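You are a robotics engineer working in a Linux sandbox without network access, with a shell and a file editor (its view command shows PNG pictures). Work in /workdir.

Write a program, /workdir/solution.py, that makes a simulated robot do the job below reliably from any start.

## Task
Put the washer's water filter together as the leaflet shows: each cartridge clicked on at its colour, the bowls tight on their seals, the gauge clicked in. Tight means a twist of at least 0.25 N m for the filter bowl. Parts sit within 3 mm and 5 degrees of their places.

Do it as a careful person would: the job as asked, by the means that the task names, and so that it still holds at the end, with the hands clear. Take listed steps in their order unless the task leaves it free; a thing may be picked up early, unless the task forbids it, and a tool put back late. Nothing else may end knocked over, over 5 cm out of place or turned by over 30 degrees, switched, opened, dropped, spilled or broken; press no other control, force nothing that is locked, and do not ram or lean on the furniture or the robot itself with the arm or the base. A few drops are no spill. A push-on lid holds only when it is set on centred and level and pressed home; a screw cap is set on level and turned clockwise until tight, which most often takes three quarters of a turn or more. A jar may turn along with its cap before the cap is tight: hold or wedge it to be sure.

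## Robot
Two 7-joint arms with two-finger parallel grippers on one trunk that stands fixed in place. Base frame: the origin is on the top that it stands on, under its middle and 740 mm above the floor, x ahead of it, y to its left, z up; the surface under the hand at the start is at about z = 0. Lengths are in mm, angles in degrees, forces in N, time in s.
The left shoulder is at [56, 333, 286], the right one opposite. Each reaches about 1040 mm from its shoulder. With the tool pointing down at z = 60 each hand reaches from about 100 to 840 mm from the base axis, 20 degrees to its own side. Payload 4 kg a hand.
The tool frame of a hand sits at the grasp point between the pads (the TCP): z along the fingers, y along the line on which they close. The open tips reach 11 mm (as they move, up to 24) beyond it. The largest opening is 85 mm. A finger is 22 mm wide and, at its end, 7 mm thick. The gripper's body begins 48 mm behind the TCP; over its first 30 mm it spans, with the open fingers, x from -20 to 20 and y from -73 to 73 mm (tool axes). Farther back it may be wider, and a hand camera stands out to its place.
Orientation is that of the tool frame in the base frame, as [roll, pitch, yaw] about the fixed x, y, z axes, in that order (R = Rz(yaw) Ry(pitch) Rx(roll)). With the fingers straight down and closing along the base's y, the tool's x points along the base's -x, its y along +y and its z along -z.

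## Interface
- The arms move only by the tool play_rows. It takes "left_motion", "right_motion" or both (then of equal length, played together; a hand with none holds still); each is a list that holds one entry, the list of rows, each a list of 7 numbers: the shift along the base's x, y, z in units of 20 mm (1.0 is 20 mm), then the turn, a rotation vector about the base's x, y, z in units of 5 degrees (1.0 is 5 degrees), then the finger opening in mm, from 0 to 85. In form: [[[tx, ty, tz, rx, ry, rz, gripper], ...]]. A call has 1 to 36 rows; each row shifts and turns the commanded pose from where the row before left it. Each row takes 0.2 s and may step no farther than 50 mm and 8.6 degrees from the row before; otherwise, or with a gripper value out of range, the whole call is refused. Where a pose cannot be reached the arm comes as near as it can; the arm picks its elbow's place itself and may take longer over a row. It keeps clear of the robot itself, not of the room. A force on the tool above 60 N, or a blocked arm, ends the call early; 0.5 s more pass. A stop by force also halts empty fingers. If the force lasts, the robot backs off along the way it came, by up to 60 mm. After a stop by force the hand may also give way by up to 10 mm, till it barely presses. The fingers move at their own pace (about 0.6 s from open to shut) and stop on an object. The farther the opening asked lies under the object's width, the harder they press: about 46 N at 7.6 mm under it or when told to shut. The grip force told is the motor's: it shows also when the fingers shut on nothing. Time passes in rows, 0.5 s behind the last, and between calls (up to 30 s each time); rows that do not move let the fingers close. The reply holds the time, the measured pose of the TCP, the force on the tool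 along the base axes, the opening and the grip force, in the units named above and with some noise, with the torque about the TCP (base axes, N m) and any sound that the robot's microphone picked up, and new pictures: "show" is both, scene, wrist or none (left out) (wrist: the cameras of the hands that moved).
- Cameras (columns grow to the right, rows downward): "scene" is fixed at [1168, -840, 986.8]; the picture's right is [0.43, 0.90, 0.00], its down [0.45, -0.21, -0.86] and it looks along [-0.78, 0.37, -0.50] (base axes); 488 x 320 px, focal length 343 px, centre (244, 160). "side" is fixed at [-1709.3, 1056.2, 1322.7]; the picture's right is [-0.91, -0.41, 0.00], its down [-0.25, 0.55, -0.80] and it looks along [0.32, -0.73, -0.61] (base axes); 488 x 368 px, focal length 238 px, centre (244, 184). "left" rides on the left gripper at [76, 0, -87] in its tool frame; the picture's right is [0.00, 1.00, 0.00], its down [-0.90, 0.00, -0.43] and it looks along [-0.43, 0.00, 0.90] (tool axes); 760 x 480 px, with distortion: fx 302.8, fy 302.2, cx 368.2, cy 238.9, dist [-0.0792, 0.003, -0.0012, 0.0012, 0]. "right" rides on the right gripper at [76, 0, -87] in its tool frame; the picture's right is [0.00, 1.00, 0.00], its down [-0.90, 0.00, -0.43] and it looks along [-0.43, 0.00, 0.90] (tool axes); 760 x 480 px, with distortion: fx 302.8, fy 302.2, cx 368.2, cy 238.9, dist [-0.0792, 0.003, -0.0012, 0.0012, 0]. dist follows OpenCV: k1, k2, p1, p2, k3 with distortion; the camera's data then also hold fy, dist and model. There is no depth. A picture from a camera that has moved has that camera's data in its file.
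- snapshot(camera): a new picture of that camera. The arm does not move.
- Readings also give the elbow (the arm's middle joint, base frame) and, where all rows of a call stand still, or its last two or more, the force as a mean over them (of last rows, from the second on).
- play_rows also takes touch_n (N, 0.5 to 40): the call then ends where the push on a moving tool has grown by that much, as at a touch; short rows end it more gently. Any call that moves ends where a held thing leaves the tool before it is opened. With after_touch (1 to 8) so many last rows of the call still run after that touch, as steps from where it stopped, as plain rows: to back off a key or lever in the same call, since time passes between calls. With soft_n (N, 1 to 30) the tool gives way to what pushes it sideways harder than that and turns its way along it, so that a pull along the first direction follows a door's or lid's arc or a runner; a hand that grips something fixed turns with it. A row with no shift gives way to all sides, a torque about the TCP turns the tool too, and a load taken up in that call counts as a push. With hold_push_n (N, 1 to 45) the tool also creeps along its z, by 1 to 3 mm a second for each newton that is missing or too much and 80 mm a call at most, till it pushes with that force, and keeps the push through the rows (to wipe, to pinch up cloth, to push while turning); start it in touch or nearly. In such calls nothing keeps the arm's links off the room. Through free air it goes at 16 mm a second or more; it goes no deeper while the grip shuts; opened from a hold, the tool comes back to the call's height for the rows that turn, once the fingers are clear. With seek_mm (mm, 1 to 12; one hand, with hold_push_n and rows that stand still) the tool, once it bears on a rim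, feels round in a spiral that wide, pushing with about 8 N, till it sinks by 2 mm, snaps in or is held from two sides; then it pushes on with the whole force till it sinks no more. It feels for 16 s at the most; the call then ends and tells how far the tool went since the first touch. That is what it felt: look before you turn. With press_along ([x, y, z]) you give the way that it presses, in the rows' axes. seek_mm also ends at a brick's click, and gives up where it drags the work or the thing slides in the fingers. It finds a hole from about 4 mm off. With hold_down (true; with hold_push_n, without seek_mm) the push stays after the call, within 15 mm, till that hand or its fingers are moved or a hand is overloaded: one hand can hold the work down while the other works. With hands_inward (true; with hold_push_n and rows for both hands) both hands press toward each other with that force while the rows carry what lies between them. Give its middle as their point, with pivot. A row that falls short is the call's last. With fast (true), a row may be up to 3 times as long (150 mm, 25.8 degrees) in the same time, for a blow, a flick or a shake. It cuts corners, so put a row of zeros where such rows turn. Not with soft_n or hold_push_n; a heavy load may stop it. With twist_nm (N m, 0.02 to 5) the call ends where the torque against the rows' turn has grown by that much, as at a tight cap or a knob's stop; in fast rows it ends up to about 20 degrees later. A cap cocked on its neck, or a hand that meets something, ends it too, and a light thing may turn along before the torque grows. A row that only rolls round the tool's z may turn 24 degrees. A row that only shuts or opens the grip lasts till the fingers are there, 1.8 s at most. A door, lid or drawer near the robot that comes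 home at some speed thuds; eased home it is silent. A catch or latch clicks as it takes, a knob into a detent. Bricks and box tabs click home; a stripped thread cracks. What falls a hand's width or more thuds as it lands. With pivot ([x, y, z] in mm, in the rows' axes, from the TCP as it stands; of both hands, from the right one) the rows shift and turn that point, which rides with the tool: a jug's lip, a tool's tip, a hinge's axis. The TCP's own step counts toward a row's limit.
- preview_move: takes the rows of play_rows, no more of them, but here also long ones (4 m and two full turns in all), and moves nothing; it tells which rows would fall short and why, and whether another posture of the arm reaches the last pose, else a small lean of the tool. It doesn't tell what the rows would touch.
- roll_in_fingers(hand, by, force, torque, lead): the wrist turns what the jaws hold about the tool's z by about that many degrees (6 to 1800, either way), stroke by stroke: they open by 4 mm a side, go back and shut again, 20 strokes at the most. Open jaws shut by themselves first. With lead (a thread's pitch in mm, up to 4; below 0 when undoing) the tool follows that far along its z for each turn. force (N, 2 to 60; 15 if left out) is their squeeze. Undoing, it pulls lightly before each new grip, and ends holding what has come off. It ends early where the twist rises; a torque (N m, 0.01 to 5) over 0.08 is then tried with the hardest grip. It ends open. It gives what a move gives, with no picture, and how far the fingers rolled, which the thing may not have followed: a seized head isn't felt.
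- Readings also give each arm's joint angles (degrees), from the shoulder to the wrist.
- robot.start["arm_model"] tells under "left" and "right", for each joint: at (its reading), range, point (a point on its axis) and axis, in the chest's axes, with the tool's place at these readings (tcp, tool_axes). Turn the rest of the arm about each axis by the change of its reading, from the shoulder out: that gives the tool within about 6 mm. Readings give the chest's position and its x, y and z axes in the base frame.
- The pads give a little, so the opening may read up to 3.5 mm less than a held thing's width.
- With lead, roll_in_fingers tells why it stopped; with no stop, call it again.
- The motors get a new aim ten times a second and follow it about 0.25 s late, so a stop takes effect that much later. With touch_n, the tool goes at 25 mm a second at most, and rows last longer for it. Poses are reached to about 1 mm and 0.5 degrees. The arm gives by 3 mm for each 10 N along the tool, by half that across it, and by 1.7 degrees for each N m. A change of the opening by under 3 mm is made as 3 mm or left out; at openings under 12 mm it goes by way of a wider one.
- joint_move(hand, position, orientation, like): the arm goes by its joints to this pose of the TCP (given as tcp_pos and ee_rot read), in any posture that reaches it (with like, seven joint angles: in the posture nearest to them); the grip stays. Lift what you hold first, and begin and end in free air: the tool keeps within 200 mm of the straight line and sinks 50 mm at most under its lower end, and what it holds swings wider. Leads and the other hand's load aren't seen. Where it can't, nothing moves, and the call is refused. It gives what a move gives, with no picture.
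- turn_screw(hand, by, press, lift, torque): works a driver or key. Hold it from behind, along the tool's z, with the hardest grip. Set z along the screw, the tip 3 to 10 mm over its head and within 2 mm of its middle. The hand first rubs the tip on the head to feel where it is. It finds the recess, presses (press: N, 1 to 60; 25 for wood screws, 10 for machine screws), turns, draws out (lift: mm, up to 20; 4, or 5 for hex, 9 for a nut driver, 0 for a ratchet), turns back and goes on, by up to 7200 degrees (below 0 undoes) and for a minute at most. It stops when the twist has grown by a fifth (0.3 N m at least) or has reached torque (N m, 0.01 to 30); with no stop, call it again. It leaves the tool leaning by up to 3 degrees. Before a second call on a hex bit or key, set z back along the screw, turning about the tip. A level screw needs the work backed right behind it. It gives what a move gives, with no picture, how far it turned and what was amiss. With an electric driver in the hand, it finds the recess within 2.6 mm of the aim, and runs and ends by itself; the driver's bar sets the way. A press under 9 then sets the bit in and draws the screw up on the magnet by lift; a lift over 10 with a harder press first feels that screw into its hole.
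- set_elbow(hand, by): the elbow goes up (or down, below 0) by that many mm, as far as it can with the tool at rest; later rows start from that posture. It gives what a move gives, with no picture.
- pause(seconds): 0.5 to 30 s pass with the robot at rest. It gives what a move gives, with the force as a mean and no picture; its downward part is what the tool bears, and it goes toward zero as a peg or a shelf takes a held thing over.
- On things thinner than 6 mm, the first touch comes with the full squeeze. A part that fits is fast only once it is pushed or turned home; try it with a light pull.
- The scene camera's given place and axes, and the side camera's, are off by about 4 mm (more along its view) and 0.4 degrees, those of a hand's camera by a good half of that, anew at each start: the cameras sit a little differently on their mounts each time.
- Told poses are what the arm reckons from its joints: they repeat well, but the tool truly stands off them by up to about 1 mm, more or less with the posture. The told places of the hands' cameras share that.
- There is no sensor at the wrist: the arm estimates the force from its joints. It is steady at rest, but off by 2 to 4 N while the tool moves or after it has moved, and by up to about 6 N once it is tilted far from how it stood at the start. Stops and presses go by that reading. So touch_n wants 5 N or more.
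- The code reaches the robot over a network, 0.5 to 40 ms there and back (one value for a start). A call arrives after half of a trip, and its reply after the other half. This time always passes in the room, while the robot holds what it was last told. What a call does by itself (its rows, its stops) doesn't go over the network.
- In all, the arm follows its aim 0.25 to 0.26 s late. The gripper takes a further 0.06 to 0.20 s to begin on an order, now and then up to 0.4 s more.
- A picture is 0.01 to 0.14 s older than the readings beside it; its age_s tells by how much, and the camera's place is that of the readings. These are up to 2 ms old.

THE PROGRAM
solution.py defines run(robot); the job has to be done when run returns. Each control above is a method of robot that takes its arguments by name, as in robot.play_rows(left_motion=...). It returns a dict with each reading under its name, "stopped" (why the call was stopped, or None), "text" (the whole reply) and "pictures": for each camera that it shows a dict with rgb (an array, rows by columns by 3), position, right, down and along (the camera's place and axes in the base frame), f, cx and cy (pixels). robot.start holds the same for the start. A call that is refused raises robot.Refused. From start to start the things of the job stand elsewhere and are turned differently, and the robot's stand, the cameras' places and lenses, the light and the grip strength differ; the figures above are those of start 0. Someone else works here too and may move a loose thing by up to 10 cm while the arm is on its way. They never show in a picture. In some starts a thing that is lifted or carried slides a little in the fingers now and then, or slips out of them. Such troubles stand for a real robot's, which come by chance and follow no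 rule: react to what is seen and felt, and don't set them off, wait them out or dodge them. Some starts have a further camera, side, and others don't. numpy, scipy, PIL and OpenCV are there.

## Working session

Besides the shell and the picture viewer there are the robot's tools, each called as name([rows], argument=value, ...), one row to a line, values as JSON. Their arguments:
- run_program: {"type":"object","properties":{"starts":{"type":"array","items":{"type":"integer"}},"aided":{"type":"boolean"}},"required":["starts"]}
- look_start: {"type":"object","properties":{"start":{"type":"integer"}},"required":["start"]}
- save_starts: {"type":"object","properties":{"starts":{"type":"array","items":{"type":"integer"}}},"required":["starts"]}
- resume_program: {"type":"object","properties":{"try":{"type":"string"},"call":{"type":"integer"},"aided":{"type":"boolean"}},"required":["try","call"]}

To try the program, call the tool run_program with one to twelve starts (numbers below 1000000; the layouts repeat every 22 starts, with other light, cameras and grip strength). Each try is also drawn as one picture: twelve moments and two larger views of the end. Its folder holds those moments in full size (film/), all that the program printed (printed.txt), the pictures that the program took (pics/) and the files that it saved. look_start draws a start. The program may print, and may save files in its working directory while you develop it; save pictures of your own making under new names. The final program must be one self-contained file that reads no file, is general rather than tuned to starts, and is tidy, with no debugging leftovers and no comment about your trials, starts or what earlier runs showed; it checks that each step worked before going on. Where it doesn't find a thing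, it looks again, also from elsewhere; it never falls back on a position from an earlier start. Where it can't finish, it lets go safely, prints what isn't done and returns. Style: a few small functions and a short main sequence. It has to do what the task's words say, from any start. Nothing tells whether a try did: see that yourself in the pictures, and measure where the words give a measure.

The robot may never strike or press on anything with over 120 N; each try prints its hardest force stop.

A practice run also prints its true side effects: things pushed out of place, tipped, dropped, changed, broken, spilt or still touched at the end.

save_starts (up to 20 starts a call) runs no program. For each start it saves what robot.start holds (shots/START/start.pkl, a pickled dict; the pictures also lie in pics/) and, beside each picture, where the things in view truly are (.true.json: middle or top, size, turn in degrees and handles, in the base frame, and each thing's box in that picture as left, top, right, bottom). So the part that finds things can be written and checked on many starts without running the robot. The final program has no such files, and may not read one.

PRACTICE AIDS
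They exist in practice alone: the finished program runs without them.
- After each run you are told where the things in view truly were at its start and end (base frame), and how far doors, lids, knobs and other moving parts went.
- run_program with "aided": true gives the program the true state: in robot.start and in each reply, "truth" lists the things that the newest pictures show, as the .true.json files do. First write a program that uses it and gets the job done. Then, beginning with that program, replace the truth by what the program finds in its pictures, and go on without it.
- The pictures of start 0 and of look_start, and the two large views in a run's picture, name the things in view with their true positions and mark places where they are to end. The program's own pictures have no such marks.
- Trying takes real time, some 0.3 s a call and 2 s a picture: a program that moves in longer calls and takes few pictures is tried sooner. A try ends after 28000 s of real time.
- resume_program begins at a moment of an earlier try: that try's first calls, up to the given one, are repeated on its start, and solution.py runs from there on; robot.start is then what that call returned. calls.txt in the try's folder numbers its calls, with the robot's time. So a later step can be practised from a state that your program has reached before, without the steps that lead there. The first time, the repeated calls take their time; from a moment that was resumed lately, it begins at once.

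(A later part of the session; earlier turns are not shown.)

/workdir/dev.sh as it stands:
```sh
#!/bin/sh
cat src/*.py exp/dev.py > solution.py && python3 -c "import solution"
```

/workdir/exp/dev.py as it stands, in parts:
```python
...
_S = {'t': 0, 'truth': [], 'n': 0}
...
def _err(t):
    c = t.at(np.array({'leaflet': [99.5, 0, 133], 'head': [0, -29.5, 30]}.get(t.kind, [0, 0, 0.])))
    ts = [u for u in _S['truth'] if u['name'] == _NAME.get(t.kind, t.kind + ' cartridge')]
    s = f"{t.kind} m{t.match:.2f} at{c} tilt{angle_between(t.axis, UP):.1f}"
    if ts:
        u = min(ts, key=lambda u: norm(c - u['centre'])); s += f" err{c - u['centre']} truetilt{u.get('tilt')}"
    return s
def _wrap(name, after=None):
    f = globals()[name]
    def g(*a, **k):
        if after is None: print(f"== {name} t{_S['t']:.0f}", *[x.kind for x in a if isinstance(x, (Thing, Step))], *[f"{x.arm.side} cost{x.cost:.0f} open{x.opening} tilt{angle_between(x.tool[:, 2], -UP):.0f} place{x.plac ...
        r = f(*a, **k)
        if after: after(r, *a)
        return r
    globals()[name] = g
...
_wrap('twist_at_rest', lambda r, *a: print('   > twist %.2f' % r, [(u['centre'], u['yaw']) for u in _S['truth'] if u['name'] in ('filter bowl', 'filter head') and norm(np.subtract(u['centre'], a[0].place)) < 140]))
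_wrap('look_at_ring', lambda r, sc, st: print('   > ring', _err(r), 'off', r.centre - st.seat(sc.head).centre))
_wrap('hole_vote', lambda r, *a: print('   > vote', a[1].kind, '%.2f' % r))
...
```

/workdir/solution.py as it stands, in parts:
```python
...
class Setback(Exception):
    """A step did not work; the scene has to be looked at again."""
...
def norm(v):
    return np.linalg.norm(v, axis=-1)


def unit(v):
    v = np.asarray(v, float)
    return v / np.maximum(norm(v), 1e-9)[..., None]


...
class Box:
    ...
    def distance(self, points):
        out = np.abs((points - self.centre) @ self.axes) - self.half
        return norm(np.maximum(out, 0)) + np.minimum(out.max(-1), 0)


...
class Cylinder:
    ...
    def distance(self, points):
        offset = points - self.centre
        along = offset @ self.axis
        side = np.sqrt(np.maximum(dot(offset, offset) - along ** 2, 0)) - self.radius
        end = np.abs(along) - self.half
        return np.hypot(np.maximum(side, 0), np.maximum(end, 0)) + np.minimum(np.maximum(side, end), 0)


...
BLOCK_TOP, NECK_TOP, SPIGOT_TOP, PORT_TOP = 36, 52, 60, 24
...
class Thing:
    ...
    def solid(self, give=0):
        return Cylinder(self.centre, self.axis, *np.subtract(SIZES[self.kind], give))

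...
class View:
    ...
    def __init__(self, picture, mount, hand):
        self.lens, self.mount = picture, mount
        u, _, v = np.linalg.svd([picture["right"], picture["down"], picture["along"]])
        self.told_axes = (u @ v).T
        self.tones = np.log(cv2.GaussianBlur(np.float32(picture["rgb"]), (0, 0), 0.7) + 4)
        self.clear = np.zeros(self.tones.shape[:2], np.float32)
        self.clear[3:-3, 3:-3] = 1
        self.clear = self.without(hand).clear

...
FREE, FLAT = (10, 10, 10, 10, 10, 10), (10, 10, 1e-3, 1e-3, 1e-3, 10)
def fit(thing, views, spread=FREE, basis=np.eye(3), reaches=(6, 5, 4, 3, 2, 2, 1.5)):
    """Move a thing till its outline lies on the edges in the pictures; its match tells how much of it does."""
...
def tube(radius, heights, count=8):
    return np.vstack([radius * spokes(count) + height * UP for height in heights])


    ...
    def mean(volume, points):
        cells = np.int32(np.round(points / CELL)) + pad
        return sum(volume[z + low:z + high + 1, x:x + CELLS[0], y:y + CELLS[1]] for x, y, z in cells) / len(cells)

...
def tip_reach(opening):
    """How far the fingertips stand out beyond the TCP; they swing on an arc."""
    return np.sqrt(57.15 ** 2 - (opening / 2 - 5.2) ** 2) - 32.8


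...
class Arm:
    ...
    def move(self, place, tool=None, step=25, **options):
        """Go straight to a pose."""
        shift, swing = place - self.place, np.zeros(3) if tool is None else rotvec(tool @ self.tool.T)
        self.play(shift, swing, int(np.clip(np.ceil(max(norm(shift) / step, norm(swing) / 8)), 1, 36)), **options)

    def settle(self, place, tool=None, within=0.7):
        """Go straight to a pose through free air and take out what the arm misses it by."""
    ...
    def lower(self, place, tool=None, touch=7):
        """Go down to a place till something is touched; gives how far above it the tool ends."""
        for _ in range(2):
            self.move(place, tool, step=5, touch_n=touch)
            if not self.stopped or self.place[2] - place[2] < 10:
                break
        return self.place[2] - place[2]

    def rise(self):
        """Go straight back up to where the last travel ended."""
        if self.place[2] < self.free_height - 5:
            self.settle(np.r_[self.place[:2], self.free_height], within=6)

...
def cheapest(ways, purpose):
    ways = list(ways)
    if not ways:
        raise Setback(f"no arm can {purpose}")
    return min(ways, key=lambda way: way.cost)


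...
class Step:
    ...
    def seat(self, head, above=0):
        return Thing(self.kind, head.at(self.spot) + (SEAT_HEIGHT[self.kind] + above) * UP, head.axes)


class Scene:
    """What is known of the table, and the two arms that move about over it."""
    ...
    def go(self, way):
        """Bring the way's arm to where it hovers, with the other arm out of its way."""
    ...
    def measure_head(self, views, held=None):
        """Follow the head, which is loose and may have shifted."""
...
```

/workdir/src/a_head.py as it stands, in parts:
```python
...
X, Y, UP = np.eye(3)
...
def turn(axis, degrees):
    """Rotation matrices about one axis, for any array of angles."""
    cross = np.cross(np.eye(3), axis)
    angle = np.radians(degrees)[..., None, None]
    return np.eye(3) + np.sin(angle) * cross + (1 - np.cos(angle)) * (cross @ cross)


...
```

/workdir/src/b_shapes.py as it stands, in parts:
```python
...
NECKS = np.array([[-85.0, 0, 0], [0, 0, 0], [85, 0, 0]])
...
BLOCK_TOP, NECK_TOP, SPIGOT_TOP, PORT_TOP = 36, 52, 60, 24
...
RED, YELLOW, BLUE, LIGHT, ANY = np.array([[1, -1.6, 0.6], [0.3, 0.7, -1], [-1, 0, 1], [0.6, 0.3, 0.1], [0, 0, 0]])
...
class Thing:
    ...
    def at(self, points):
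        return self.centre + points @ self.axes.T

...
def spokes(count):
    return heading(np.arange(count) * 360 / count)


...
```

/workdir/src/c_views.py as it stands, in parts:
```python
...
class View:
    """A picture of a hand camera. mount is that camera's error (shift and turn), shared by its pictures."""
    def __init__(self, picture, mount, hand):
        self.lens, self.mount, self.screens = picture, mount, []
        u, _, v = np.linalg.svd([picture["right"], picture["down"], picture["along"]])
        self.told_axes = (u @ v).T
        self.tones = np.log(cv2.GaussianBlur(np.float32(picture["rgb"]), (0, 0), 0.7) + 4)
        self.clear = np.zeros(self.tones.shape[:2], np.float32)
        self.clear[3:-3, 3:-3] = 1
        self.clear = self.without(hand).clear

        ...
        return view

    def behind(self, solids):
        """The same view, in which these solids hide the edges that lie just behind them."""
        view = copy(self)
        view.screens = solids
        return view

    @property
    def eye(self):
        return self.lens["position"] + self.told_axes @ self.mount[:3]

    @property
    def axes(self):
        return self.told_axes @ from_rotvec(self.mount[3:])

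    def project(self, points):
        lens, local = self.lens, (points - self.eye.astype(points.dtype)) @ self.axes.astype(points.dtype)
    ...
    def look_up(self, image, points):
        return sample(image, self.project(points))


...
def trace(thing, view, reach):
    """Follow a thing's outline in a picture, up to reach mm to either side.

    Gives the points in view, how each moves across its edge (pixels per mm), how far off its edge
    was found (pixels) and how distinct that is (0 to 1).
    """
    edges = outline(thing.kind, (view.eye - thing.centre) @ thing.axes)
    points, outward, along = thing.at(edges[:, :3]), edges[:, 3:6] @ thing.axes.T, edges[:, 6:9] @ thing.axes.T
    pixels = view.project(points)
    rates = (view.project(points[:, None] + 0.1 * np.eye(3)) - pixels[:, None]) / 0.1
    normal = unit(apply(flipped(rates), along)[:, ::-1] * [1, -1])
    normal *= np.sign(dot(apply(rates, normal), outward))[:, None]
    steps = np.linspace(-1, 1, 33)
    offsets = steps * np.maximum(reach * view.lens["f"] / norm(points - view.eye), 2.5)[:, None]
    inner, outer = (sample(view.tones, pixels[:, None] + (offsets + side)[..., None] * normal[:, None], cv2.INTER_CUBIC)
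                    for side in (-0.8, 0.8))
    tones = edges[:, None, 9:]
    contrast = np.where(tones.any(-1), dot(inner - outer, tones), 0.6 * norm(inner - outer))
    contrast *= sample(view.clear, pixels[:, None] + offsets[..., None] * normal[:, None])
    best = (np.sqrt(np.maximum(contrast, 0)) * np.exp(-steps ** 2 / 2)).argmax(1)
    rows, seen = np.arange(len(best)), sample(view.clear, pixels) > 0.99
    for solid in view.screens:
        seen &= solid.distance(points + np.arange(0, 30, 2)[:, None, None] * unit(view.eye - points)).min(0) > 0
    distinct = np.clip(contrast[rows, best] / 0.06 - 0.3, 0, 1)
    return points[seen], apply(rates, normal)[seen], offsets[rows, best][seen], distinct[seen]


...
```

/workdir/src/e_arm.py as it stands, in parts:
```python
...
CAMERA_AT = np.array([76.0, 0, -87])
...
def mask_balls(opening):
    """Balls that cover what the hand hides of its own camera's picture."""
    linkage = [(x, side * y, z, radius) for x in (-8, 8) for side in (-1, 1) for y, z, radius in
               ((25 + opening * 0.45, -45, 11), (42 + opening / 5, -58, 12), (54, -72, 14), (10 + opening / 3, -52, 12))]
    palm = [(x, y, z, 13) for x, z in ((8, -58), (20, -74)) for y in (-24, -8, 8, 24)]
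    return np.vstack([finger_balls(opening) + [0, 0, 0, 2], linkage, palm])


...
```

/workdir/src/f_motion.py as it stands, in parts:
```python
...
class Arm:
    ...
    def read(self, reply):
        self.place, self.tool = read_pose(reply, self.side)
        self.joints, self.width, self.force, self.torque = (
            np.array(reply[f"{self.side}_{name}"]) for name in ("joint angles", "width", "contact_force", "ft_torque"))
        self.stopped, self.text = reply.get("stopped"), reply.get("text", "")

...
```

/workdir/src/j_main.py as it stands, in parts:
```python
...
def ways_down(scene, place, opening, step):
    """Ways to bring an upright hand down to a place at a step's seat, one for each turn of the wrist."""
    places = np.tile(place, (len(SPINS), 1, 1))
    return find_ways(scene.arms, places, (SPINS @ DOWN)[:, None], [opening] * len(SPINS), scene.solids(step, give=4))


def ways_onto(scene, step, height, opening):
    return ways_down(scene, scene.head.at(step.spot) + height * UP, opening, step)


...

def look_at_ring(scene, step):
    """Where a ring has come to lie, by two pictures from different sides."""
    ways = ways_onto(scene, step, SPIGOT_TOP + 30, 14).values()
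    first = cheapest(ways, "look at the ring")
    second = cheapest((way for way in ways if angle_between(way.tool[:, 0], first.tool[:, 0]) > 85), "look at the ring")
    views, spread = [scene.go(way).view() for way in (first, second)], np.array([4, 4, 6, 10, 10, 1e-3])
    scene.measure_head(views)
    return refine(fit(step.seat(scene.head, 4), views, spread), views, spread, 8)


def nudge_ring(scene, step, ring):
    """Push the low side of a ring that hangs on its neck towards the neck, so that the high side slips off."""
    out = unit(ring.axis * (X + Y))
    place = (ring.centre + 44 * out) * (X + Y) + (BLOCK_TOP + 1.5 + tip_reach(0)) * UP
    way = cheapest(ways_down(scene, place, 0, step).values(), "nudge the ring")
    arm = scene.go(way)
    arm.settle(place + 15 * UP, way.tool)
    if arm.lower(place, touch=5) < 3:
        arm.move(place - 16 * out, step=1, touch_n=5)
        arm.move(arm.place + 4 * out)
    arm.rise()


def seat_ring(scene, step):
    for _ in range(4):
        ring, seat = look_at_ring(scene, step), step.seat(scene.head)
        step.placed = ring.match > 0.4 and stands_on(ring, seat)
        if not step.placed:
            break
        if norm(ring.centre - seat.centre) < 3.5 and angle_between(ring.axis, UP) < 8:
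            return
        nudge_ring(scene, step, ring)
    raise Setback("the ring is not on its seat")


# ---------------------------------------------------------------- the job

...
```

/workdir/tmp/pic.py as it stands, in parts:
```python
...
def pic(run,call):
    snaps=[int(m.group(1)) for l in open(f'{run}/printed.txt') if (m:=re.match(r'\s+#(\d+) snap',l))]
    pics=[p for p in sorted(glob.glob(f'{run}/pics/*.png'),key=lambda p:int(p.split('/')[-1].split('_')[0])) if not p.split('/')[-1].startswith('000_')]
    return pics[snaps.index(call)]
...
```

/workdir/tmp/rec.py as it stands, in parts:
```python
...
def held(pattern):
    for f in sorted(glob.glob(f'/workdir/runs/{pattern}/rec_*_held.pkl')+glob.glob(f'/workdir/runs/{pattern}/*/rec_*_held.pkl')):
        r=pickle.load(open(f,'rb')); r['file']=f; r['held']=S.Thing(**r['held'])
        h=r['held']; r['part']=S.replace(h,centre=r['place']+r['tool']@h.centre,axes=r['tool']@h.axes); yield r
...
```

```bash
cd /workdir && cat tmp/rec.py tmp/pic.py; ls tmp/S.py; cat tmp/S.py | head -5; grep -nE "^RING|snap" runs/019_start22/printed.txt | head -60
```

```text
import sys,glob,pickle,numpy as np,cv2
sys.path.insert(0,'/workdir')
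import types
S=types.ModuleType('S'); sys.modules['S']=S
exec(compile(''.join(open(f).read() for f in sorted(glob.glob('/workdir/src/*.py'))),'S','exec'),S.__dict__)
np.set_printoptions(precision=1,suppress=True,linewidth=200)
def view(p,mount=None):
    lens=dict(p['lens'],rgb=cv2.imdecode(p['png'],1))
    v=S.View(lens,p['mount'] if mount is None else mount,[]); v.clear=np.float32(cv2.imdecode(p['clear'],0)); return v
def held(pattern):
    for f in sorted(glob.glob(f'/workdir/runs/{pattern}/rec_*_held.pkl')+glob.glob(f'/workdir/runs/{pattern}/*/rec_*_held.pkl')):
        r=pickle.load(open(f,'rb')); r['file']=f; r['held']=S.Thing(**r['held'])
        h=r['held']; r['part']=S.replace(h,centre=r['place']+r['tool']@h.centre,axes=r['tool']@h.axes); yield r
def overlay(v,things,sc=3,pad=25,colours=((0,255,0),(255,0,255),(255,255,0))):
    px=[v.project(t.at(S.outline(t.kind,(v.eye-t.centre)@t.axes)[:,:3])) for t in things]
    lo=np.maximum(np.int32(px[0].min(0))-pad,0); hi=np.int32(px[0].max(0))+pad
    im=cv2.resize(np.ascontiguousarray(v.lens['rgb'][lo[1]:hi[1],lo[0]:hi[0]]),None,fx=sc,fy=sc,interpolation=cv2.INTER_CUBIC)
    for p,c in zip(px,colours):
        for q in p: cv2.circle(im,tuple(np.int32((q-lo+0.5)*sc).tolist()),1,c,-1)
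    return im[::-1,::-1,::-1]
def sheet(ims,out='/workdir/tmp/o.png',W=1600):
    h=max(i.shape[0] for i in ims); w=max(i.shape[1] for i in ims); cols=max(1,W//w)
    ims=[cv2.copyMakeBorder(np.ascontiguousarray(i),0,h-i.shape[0],0,w-i.shape[1],0) for i in ims]
    while len(ims)%cols and len(ims)>cols: ims.append(np.zeros_like(ims[0]))
    cv2.imwrite(out,np.vstack([np.hstack(ims[i:i+cols]) for i in range(0,len(ims),cols)]))
def priors(pattern='018*'):
    """records with the pose from the pick, centred between the pads"""
    out=[]; last=None
    for r in held(pattern):
        key=(r['file'].split('/')[3],r['held'].kind)
        if last is None or key!=last[0] or r['n']-last[1]>16: base=r['held']
        last=key,r['n']
        h=base
        if h.kind!='ring':
            h=S.replace(h,centre=h.centre*[1,0,1],axes=S.frame(h.axis*[1,0,1],S.Y))
        r['prior']=S.replace(h,centre=r['place']+r['tool']@h.centre,axes=r['tool']@h.axes); r['v']=view(r['view'])
        ts=[t for t in r['truth'] if h.kind in t['name']]
        t=min(ts,key=lambda t:S.norm(r['prior'].centre-t['centre'])); r['true']=np.array(t['centre']); r['ttilt']=t['tilt']
        out.append(r)
    return out
import sys,glob,re
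def pic(run,call):
    snaps=[int(m.group(1)) for l in open(f'{run}/printed.txt') if (m:=re.match(r'\s+#(\d+) snap',l))]
    pics=[p for p in sorted(glob.glob(f'{run}/pics/*.png'),key=lambda p:int(p.split('/')[-1].split('_')[0])) if not p.split('/')[-1].startswith('000_')]
    return pics[snaps.index(call)]
if __name__=='__main__':
    run=glob.glob(f'runs/{sys.argv[1]}*')[0]
    print(*[pic(run,int(c)) for c in sys.argv[2:]])
11:  #10 snap left
14:  #13 snap left
18:  #17 snap left
20:  #19 snap left
22:  #21 snap left
24:  #23 snap left
27:  #26 snap right
31:  #30 snap right
34:  #33 snap right
36:  #35 snap right
38:  #37 snap right
40:  #39 snap right
61:  #44 snap right
64:  #46 snap right
70:  #51 snap right
74:  #53 snap right
79:  #56 snap right
88:  #63 snap right
90:RING True [172.6  -3.2  38. ] [([171.0, -3.0, 38.0], 0, [55.0, 55.0, 4.0])]
101:  #73 snap right
104:  #75 snap right
110:  #80 snap right
114:  #82 snap right
119:  #85 snap right
128:  #92 snap right
130:RING True [221.7 -72.9  38. ] [([222.0, -71.0, 47.0], 19, [55.0, 55.0, 4.0])]
135:  #96 snap right
138:  #98 snap right
144:  #103 snap right
149:  #106 snap right
156:  #111 snap right
163:  #116 snap right
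165:RING True [ 270.7 -142.4   38. ] [([271.0, -142.0, 38.0], 0, [55.0, 55.0, 4.0])]
171:  #122 snap left
180:  #131 snap left
182:  #133 snap left
184:  #135 snap left
186:  #137 snap left
188:  #139 snap left
193:  #144 snap right
195:  #146 snap right
198:  #149 snap right
200:  #151 snap right
202:  #153 snap right
205:  #156 snap rightls: cannot access 'tmp/S.py': No such file or directory
cat: tmp/S.py: No such file or directory
```

View /workdir/tmp/o.png

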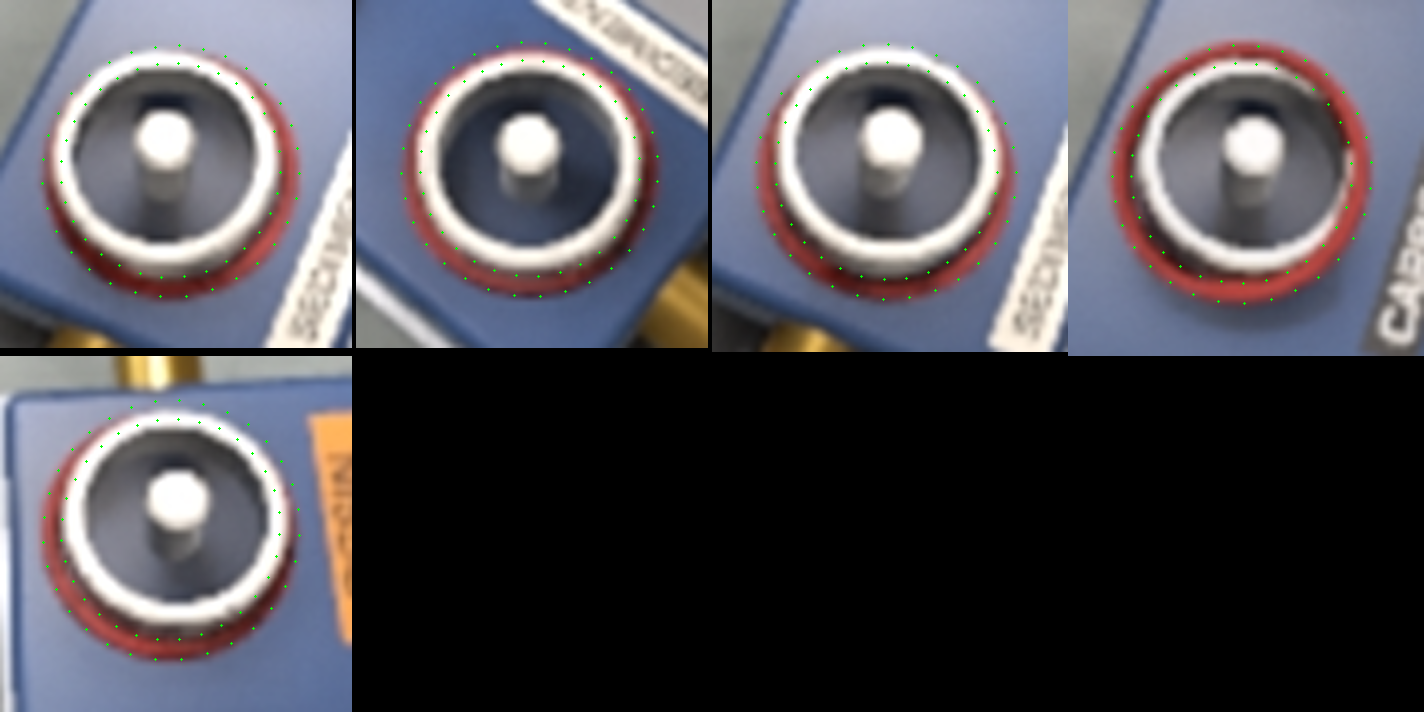

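```bash
cd /workdir && cat > tmp/ring2.py <<'EOF'
import sys,json,re; sys.path.insert(0,'tmp')
from rec import *
from S import *
from pic import pic
def load(run,call,mount):
    f=pic(run,call); j=json.load(open(f[:-4]+'.json')); j={k:(np.array(v) if isinstance(v,list) else v) for k,v in j.items()}; j['rgb']=cv2.imread(f)[:,:,::-1]
    A=np.array([j['right'],j['down'],j['along']]).T@np.array([[0,1,0],[-.9035,0,-.4286],[-.4286,0,.9035]]); tcp=j['position']-A@CAMERA_AT; b=mask_balls(14)
    return View(j,mount,np.c_[tcp+b[:,:3]@A.T,b[:,3]])
def test(run,call,side,neck,hc,yaw):
    try: mount=next(r for r in held(run[5:]))['view']['mount']
    except StopIteration: mount=np.zeros(6)
    v=load(run,call,mount)
    ax=turn(UP,yaw+0.); head=Thing('head',np.r_[hc,0]+29.5*ax[:,1],ax); head=fit(head,[v],FLAT)
    out=spokes(36); c=head.at(NECKS[neck])
    top,foot=(v.look_up(v.tones,c+r*out+h*UP)@RED for r,h in ((20.5,NECK_TOP),(26,39)))
    w=np.median(top)
    print(run[5:],call,'h%.2f'%head.match,'white %.2f'%w,'top',np.round(np.sort(top-w)[::-1][[0,2,5,9]],2).tolist(),'foot',np.round(np.sort(foot-w)[::-1][[0,6,12,18,24]],2).tolist())
run='runs/020_start22'; L=open(run+'/printed.txt').read().split('\n'); pairs=[]; sn=[]
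for l in L:
    if m:=re.match(r'\s+#(\d+) snap (\w+)',l): sn.append((int(m[1]),m[2]))
    if '> ring ring' in l and sn[-1][1]=='right' and sn[-2][1]=='right': pairs.append((sn[-2][0],sn[-1][0]))
for p in pairs[::8]:
    for c in p: test(run,c,'right',0,(196.5,-91),-54.5)
for k,c in enumerate((63,92,116)): test('runs/019_start22',c,'right',k,(197,-90),-55)
for run in ('runs/018_start3','runs/018_start9','runs/018_start25'):
    r=next(held(run[5:])); L=open(run+'/printed.txt').read().split('\n'); k=0
    h=[t for r in held(run[5:]) for t in r['truth'] if t['name']=='filter head'][0]
    for l in L:
        if m:=re.match(r'\s+#(\d+) snap (\w+)',l): c=int(m[1]); side=m[2]
        if '> ring_is_seated' in l and k<3: test(run,c,side,k,h['centre'][:2],h['yaw']); k+=1
EOF
timeout 300 python3 tmp/ring2.py 2>&1 | tail -40
```

```text
020_start22 65 h1.00 white 0.01 top [0.02, 0.02, 0.01, 0.01] foot [0.95, 0.77, 0.7, 0.58, 0.19]
020_start22 67 h0.93 white 0.02 top [0.03, 0.02, 0.02, 0.01] foot [0.85, 0.75, 0.66, 0.52, 0.2]
020_start22 270 h0.96 white 0.02 top [0.04, 0.03, 0.02, 0.02] foot [0.89, 0.76, 0.67, 0.53, 0.23]
020_start22 272 h0.99 white 0.01 top [0.02, 0.02, 0.01, 0.0] foot [0.96, 0.78, 0.68, 0.47, 0.16]
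020_start22 478 h0.92 white 0.02 top [0.04, 0.03, 0.02, 0.01] foot [0.84, 0.72, 0.62, 0.47, 0.23]
020_start22 480 h0.99 white 0.01 top [0.03, 0.02, 0.01, 0.0] foot [1.07, 0.75, 0.66, 0.48, 0.16]
020_start22 857 h0.97 white 0.00 top [0.02, 0.01, 0.01, 0.0] foot [0.89, 0.73, 0.59, 0.31, 0.16]
020_start22 859 h0.92 white 0.01 top [0.03, 0.03, 0.02, 0.01] foot [0.72, 0.65, 0.62, 0.52, 0.24]
020_start22 1062 h0.94 white 0.01 top [0.04, 0.03, 0.01, 0.01] foot [0.74, 0.58, 0.54, 0.5, 0.3]
020_start22 1064 h1.00 white 0.01 top [0.02, 0.02, 0.01, 0.01] foot [0.94, 0.76, 0.61, 0.4, 0.15]
019_start22 63 h0.98 white 0.00 top [0.01, 0.01, 0.01, 0.0] foot [0.97, 0.8, 0.67, 0.5, 0.15]
019_start22 92 h0.96 white 0.05 top [0.74, 0.62, 0.26, 0.14] foot [0.81, 0.77, 0.74, 0.59, 0.42]
019_start22 116 h0.96 white 0.01 top [0.02, 0.01, 0.01, 0.0] foot [0.82, 0.7, 0.62, 0.48, 0.17]
018_start3 59 h0.95 white -0.03 top [0.01, 0.01, 0.01, 0.0] foot [0.94, 0.73, 0.66, 0.52, 0.16]
018_start3 82 h0.95 white -0.03 top [0.01, 0.01, 0.01, 0.0] foot [0.86, 0.75, 0.65, 0.56, 0.08]
018_start3 106 h0.94 white -0.03 top [0.01, 0.01, 0.01, 0.0] foot [0.87, 0.72, 0.63, 0.45, 0.1]
018_start9 65 h0.99 white -0.00 top [0.02, 0.01, 0.01, 0.01] foot [0.91, 0.8, 0.71, 0.52, 0.25]
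018_start9 86 h0.99 white -0.00 top [0.02, 0.01, 0.01, 0.0] foot [0.96, 0.79, 0.69, 0.53, 0.19]
018_start9 110 h0.95 white -0.00 top [0.03, 0.01, 0.01, 0.0] foot [0.9, 0.72, 0.67, 0.52, 0.19]
018_start25 62 h0.92 white 0.00 top [0.03, 0.03, 0.02, 0.01] foot [0.75, 0.6, 0.55, 0.43, 0.22]
018_start25 85 h0.94 white 0.00 top [0.05, 0.04, 0.02, 0.01] foot [0.73, 0.63, 0.57, 0.46, 0.23]
018_start25 111 h0.91 white 0.01 top [0.06, 0.03, 0.02, 0.02] foot [0.69, 0.67, 0.61, 0.41, 0.17]
```

```bash
cd /workdir && python3 - <<'EOF'
import re
p='src/c_views.py'; s=open(p).read()
s=s.replace("self.lens, self.mount, self.screens = picture, mount, []","self.lens, self.mount = picture, mount")
a=s.index("    def behind(self, solids):"); b=s.index("    @property\n    def eye")
s=s[:a]+s[b:]
s=s.replace("""    for solid in view.screens:
        seen &= solid.distance(points + np.arange(0, 30, 2)[:, None, None] * unit(view.eye - points)).min(0) > 0
""","")
open(p,'w').write(s)
p='src/j_main.py'; s=open(p).read()
a=s.index("def look_at_ring"); b=s.index("# ---------------------------------------------------------------- the job")
s=s[:a]+'''def look_at_ring(scene, step):
    """Look down on a neck; gives the directions in which a ring shows on its top, and those around its foot."""
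    view = scene.go(cheapest(ways_onto(scene, step, SPIGOT_TOP + 30, 14).values(), "look at the ring")).view()
    scene.measure_head([view])
    top, foot = (view.look_up(view.tones, scene.head.at(step.spot) + tube(radius, [height], 36)) @ RED
                 for radius, height in ((20.5, NECK_TOP), (26, BLOCK_TOP + 3)))
    return [spokes(36)[redness > top.min() + 0.3] for redness in (top, foot)]


def nudge_ring(scene, step, low_side):
    """Push the low side of a ring that hangs on its neck towards the neck, so that the high side slips off."""
    place = scene.head.at(step.spot) + 50 * low_side + (BLOCK_TOP + 1.5 + tip_reach(0)) * UP
    way = cheapest(ways_down(scene, place, 0, step).values(), "nudge the ring")
    arm = scene.go(way)
    arm.settle(place + 15 * UP, way.tool)
    if arm.lower(place, touch=5) < 3:
        arm.move(place - 18 * low_side, step=1, touch_n=5)
        arm.move(arm.place + 4 * low_side)
    arm.rise()


def seat_ring(scene, step):
    for _ in range(4):
        on_top, around = look_at_ring(scene, step)
        if len(on_top) < 2:
            break
        nudge_ring(scene, step, -unit(on_top.mean(0)))
    step.placed = len(on_top) < 2 and len(around) > 10
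    if not step.placed:
        raise Setback("the ring is not on its seat")


'''+s[b:]
open(p,'w').write(s)
p='exp/dev.py'; s=open(p).read()
s=s.replace("_wrap('look_at_ring', lambda r, sc, st: print('   > ring', _err(r), 'off', r.centre - st.seat(sc.head).centre))",
"_wrap('look_at_ring', lambda r, sc, st: print('   > RING', len(r[0]), len(r[1]), [(u['centre'], u['tilt']) for u in _S['truth'] if u['name'] == 'seal ring' and norm(u['centre'] - st.seat(sc.head).centre) < 50]))")
open(p,'w').write(s)
EOF
cat > exp/ringoff.py <<'EOF'
_OFF = [np.array([3.5, 2.5, 0]), np.array([0, 4., 0]), np.array([-4.5, 0., 0])]
_lu = lined_up
def lined_up(scene, arm, step):
    place, tool = _lu(scene, arm, step)
    return place + _OFF[scene.phases[0].index(step)], tool
_rt = Scene.read_table
def _rt2(s, v): _rt(s, v); s.phases = s.phases[:1]
Scene.read_table = _rt2
EOF
cat src/*.py exp/dev.py exp/ringoff.py > solution.py && python3 -c "import solution"; sed -n 108,130p runs/019_start22/printed.txt | cut -c1-200
```

```text
  #78 rows[0.0, 0.0, 0.0]r0o0 r t212 p[279.1, 191.6, 41.2] F[-0.8, -3.2, 1.1] Tz0.14 w5.9/45.0  
  #79 rows[0.0, 0.0, 109.7]r0o0 r t214 p[279.6, 191.4, 151.3] F[-0.4, -3.1, 1.8] Tz-0.18 w5.9/45.7  
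  #80 snap right
   > held ring m1.00 at[255.6 191.  129.2] tilt1.0 err[ 0.6 -0.   0.2] truetilt0 in tool [ -0.4 -23.9  22.2] [0.01, 0.01, -1.0]
== set_on t214 ring
  #81 jm r t218 p[234.0, -52.5, 200.1] F[0.2, -2.6, 0.1] Tz-0.09 w5.9/45.7 q[13, 18, -55, 116, 18, 54, 71] dq1 
  #82 snap right
   > held ring m1.00 at[221.2 -72.5 177.9] tilt0.0 err[ 0.2  0.5 -0.1] truetilt1 in tool [ -0.2 -23.9  22. ] [0.01, 0.01, -1.0]
   > measure_head head m0.94 at[197.4 -89.7  30. ] tilt0.0 err[ 0.4  0.3 -0. ] truetilt0 moved [ 0.   0.1 -0. ]
  #83 rows[0.3, 3.9, 0.0]r0o0 r t218 p[233.7, -48.5, 199.9] F[-1.0, -4.1, 0.7] Tz-0.2 w5.9/45.2  
  #84 rows[0.6, -0.1, -106.9]r0o0 touc7 r t223 p[234.7, -48.5, 91.4] F[-0.4, -1.0, 0.4] Tz-0.05 w5.9/44.8  
  #85 snap right
   > held ring m1.00 at[221.5 -68.6  69.8] tilt0.9 err[-0.5  0.4  0.8] truetilt1 in tool [  0.3 -24.2  21.4] [-0.0, 0.01, -1.0]
   > measure_head head m0.91 at[197.6 -89.8  30. ] tilt0.0 err[ 0.6  0.2 -0. ] truetilt0 moved [ 0.2 -0.2 -0. ]
  #86 rows[-0.1, -0.2, 0.0]r1o0 r t224 p[234.1, -48.6, 92.2] F[1.3, -2.1, 0.4] Tz-0.03 w5.9/45.5  
  #87 rows[0.5, -0.1, -0.8]r0o0 r t225 p[235.0, -49.4, 90.9] F[-1.5, -2.2, 0.3] Tz0.02 w5.9/45.3  
  #88 rows[-0.4, 0.7, 0.5]r0o0 r t225 p[234.5, -48.5, 92.2] F[-1.3, -3.7, 0.8] Tz0.16 w5.9/44.8  
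  #89 rows[0.1, -0.2, -14.2]r0o0 touc7 r t226 p[234.5, -48.7, 77.4] F[1.0, -2.5, -0.5] Tz0.05 w5.9/45.0  
  #90 rows[0.0, 0.0, 0.0]r0o14 r t228 p[234.4, -48.7, 77.5] F[1.0, -2.5, -0.5] Tz0.04 w13.9/0.1  
  #91 rows[0.0, 0.0, 122.6]r0o14 r t229 p[233.8, -48.9, 199.9] F[-0.2, -3.3, 0.6] Tz-0.22 w13.9/0.0  
  #92 snap right
   > ring_is_seated ring m0.98 at[222.8 -71.9  43.9] tilt4.4 err[ 0.8 -0.9 -3.1] truetilt19 moved [1.1 0.9 5.9]
RING True [221.7 -72.9  38. ] [([222.0, -71.0, 47.0], 19, [55.0, 55.0, 4.0])]
```

```bash
cd /workdir && sed -i 's/+ 50 \* low_side + (BLOCK_TOP/+ 45 * low_side + (BLOCK_TOP/; s/place - 18 \* low_side/place - 14 * low_side/' src/j_main.py && cat > exp/ringoff.py <<'EOF'
_OFF = [np.array([3.5, 2.5, 0]), np.array([0, 4., 0]), np.array([-4.5, 0., 0])]
_lu = lined_up
def lined_up(scene, arm, step):
    place, tool = _lu(scene, arm, step)
    return place + (_OFF[scene.phases[0].index(step)] if step.kind == 'ring' and scene.surveys == 1 else 0), tool
EOF
cat src/*.py exp/dev.py exp/ringoff.py > solution.py && python3 -c "import solution"
```

```text
(no output)
```

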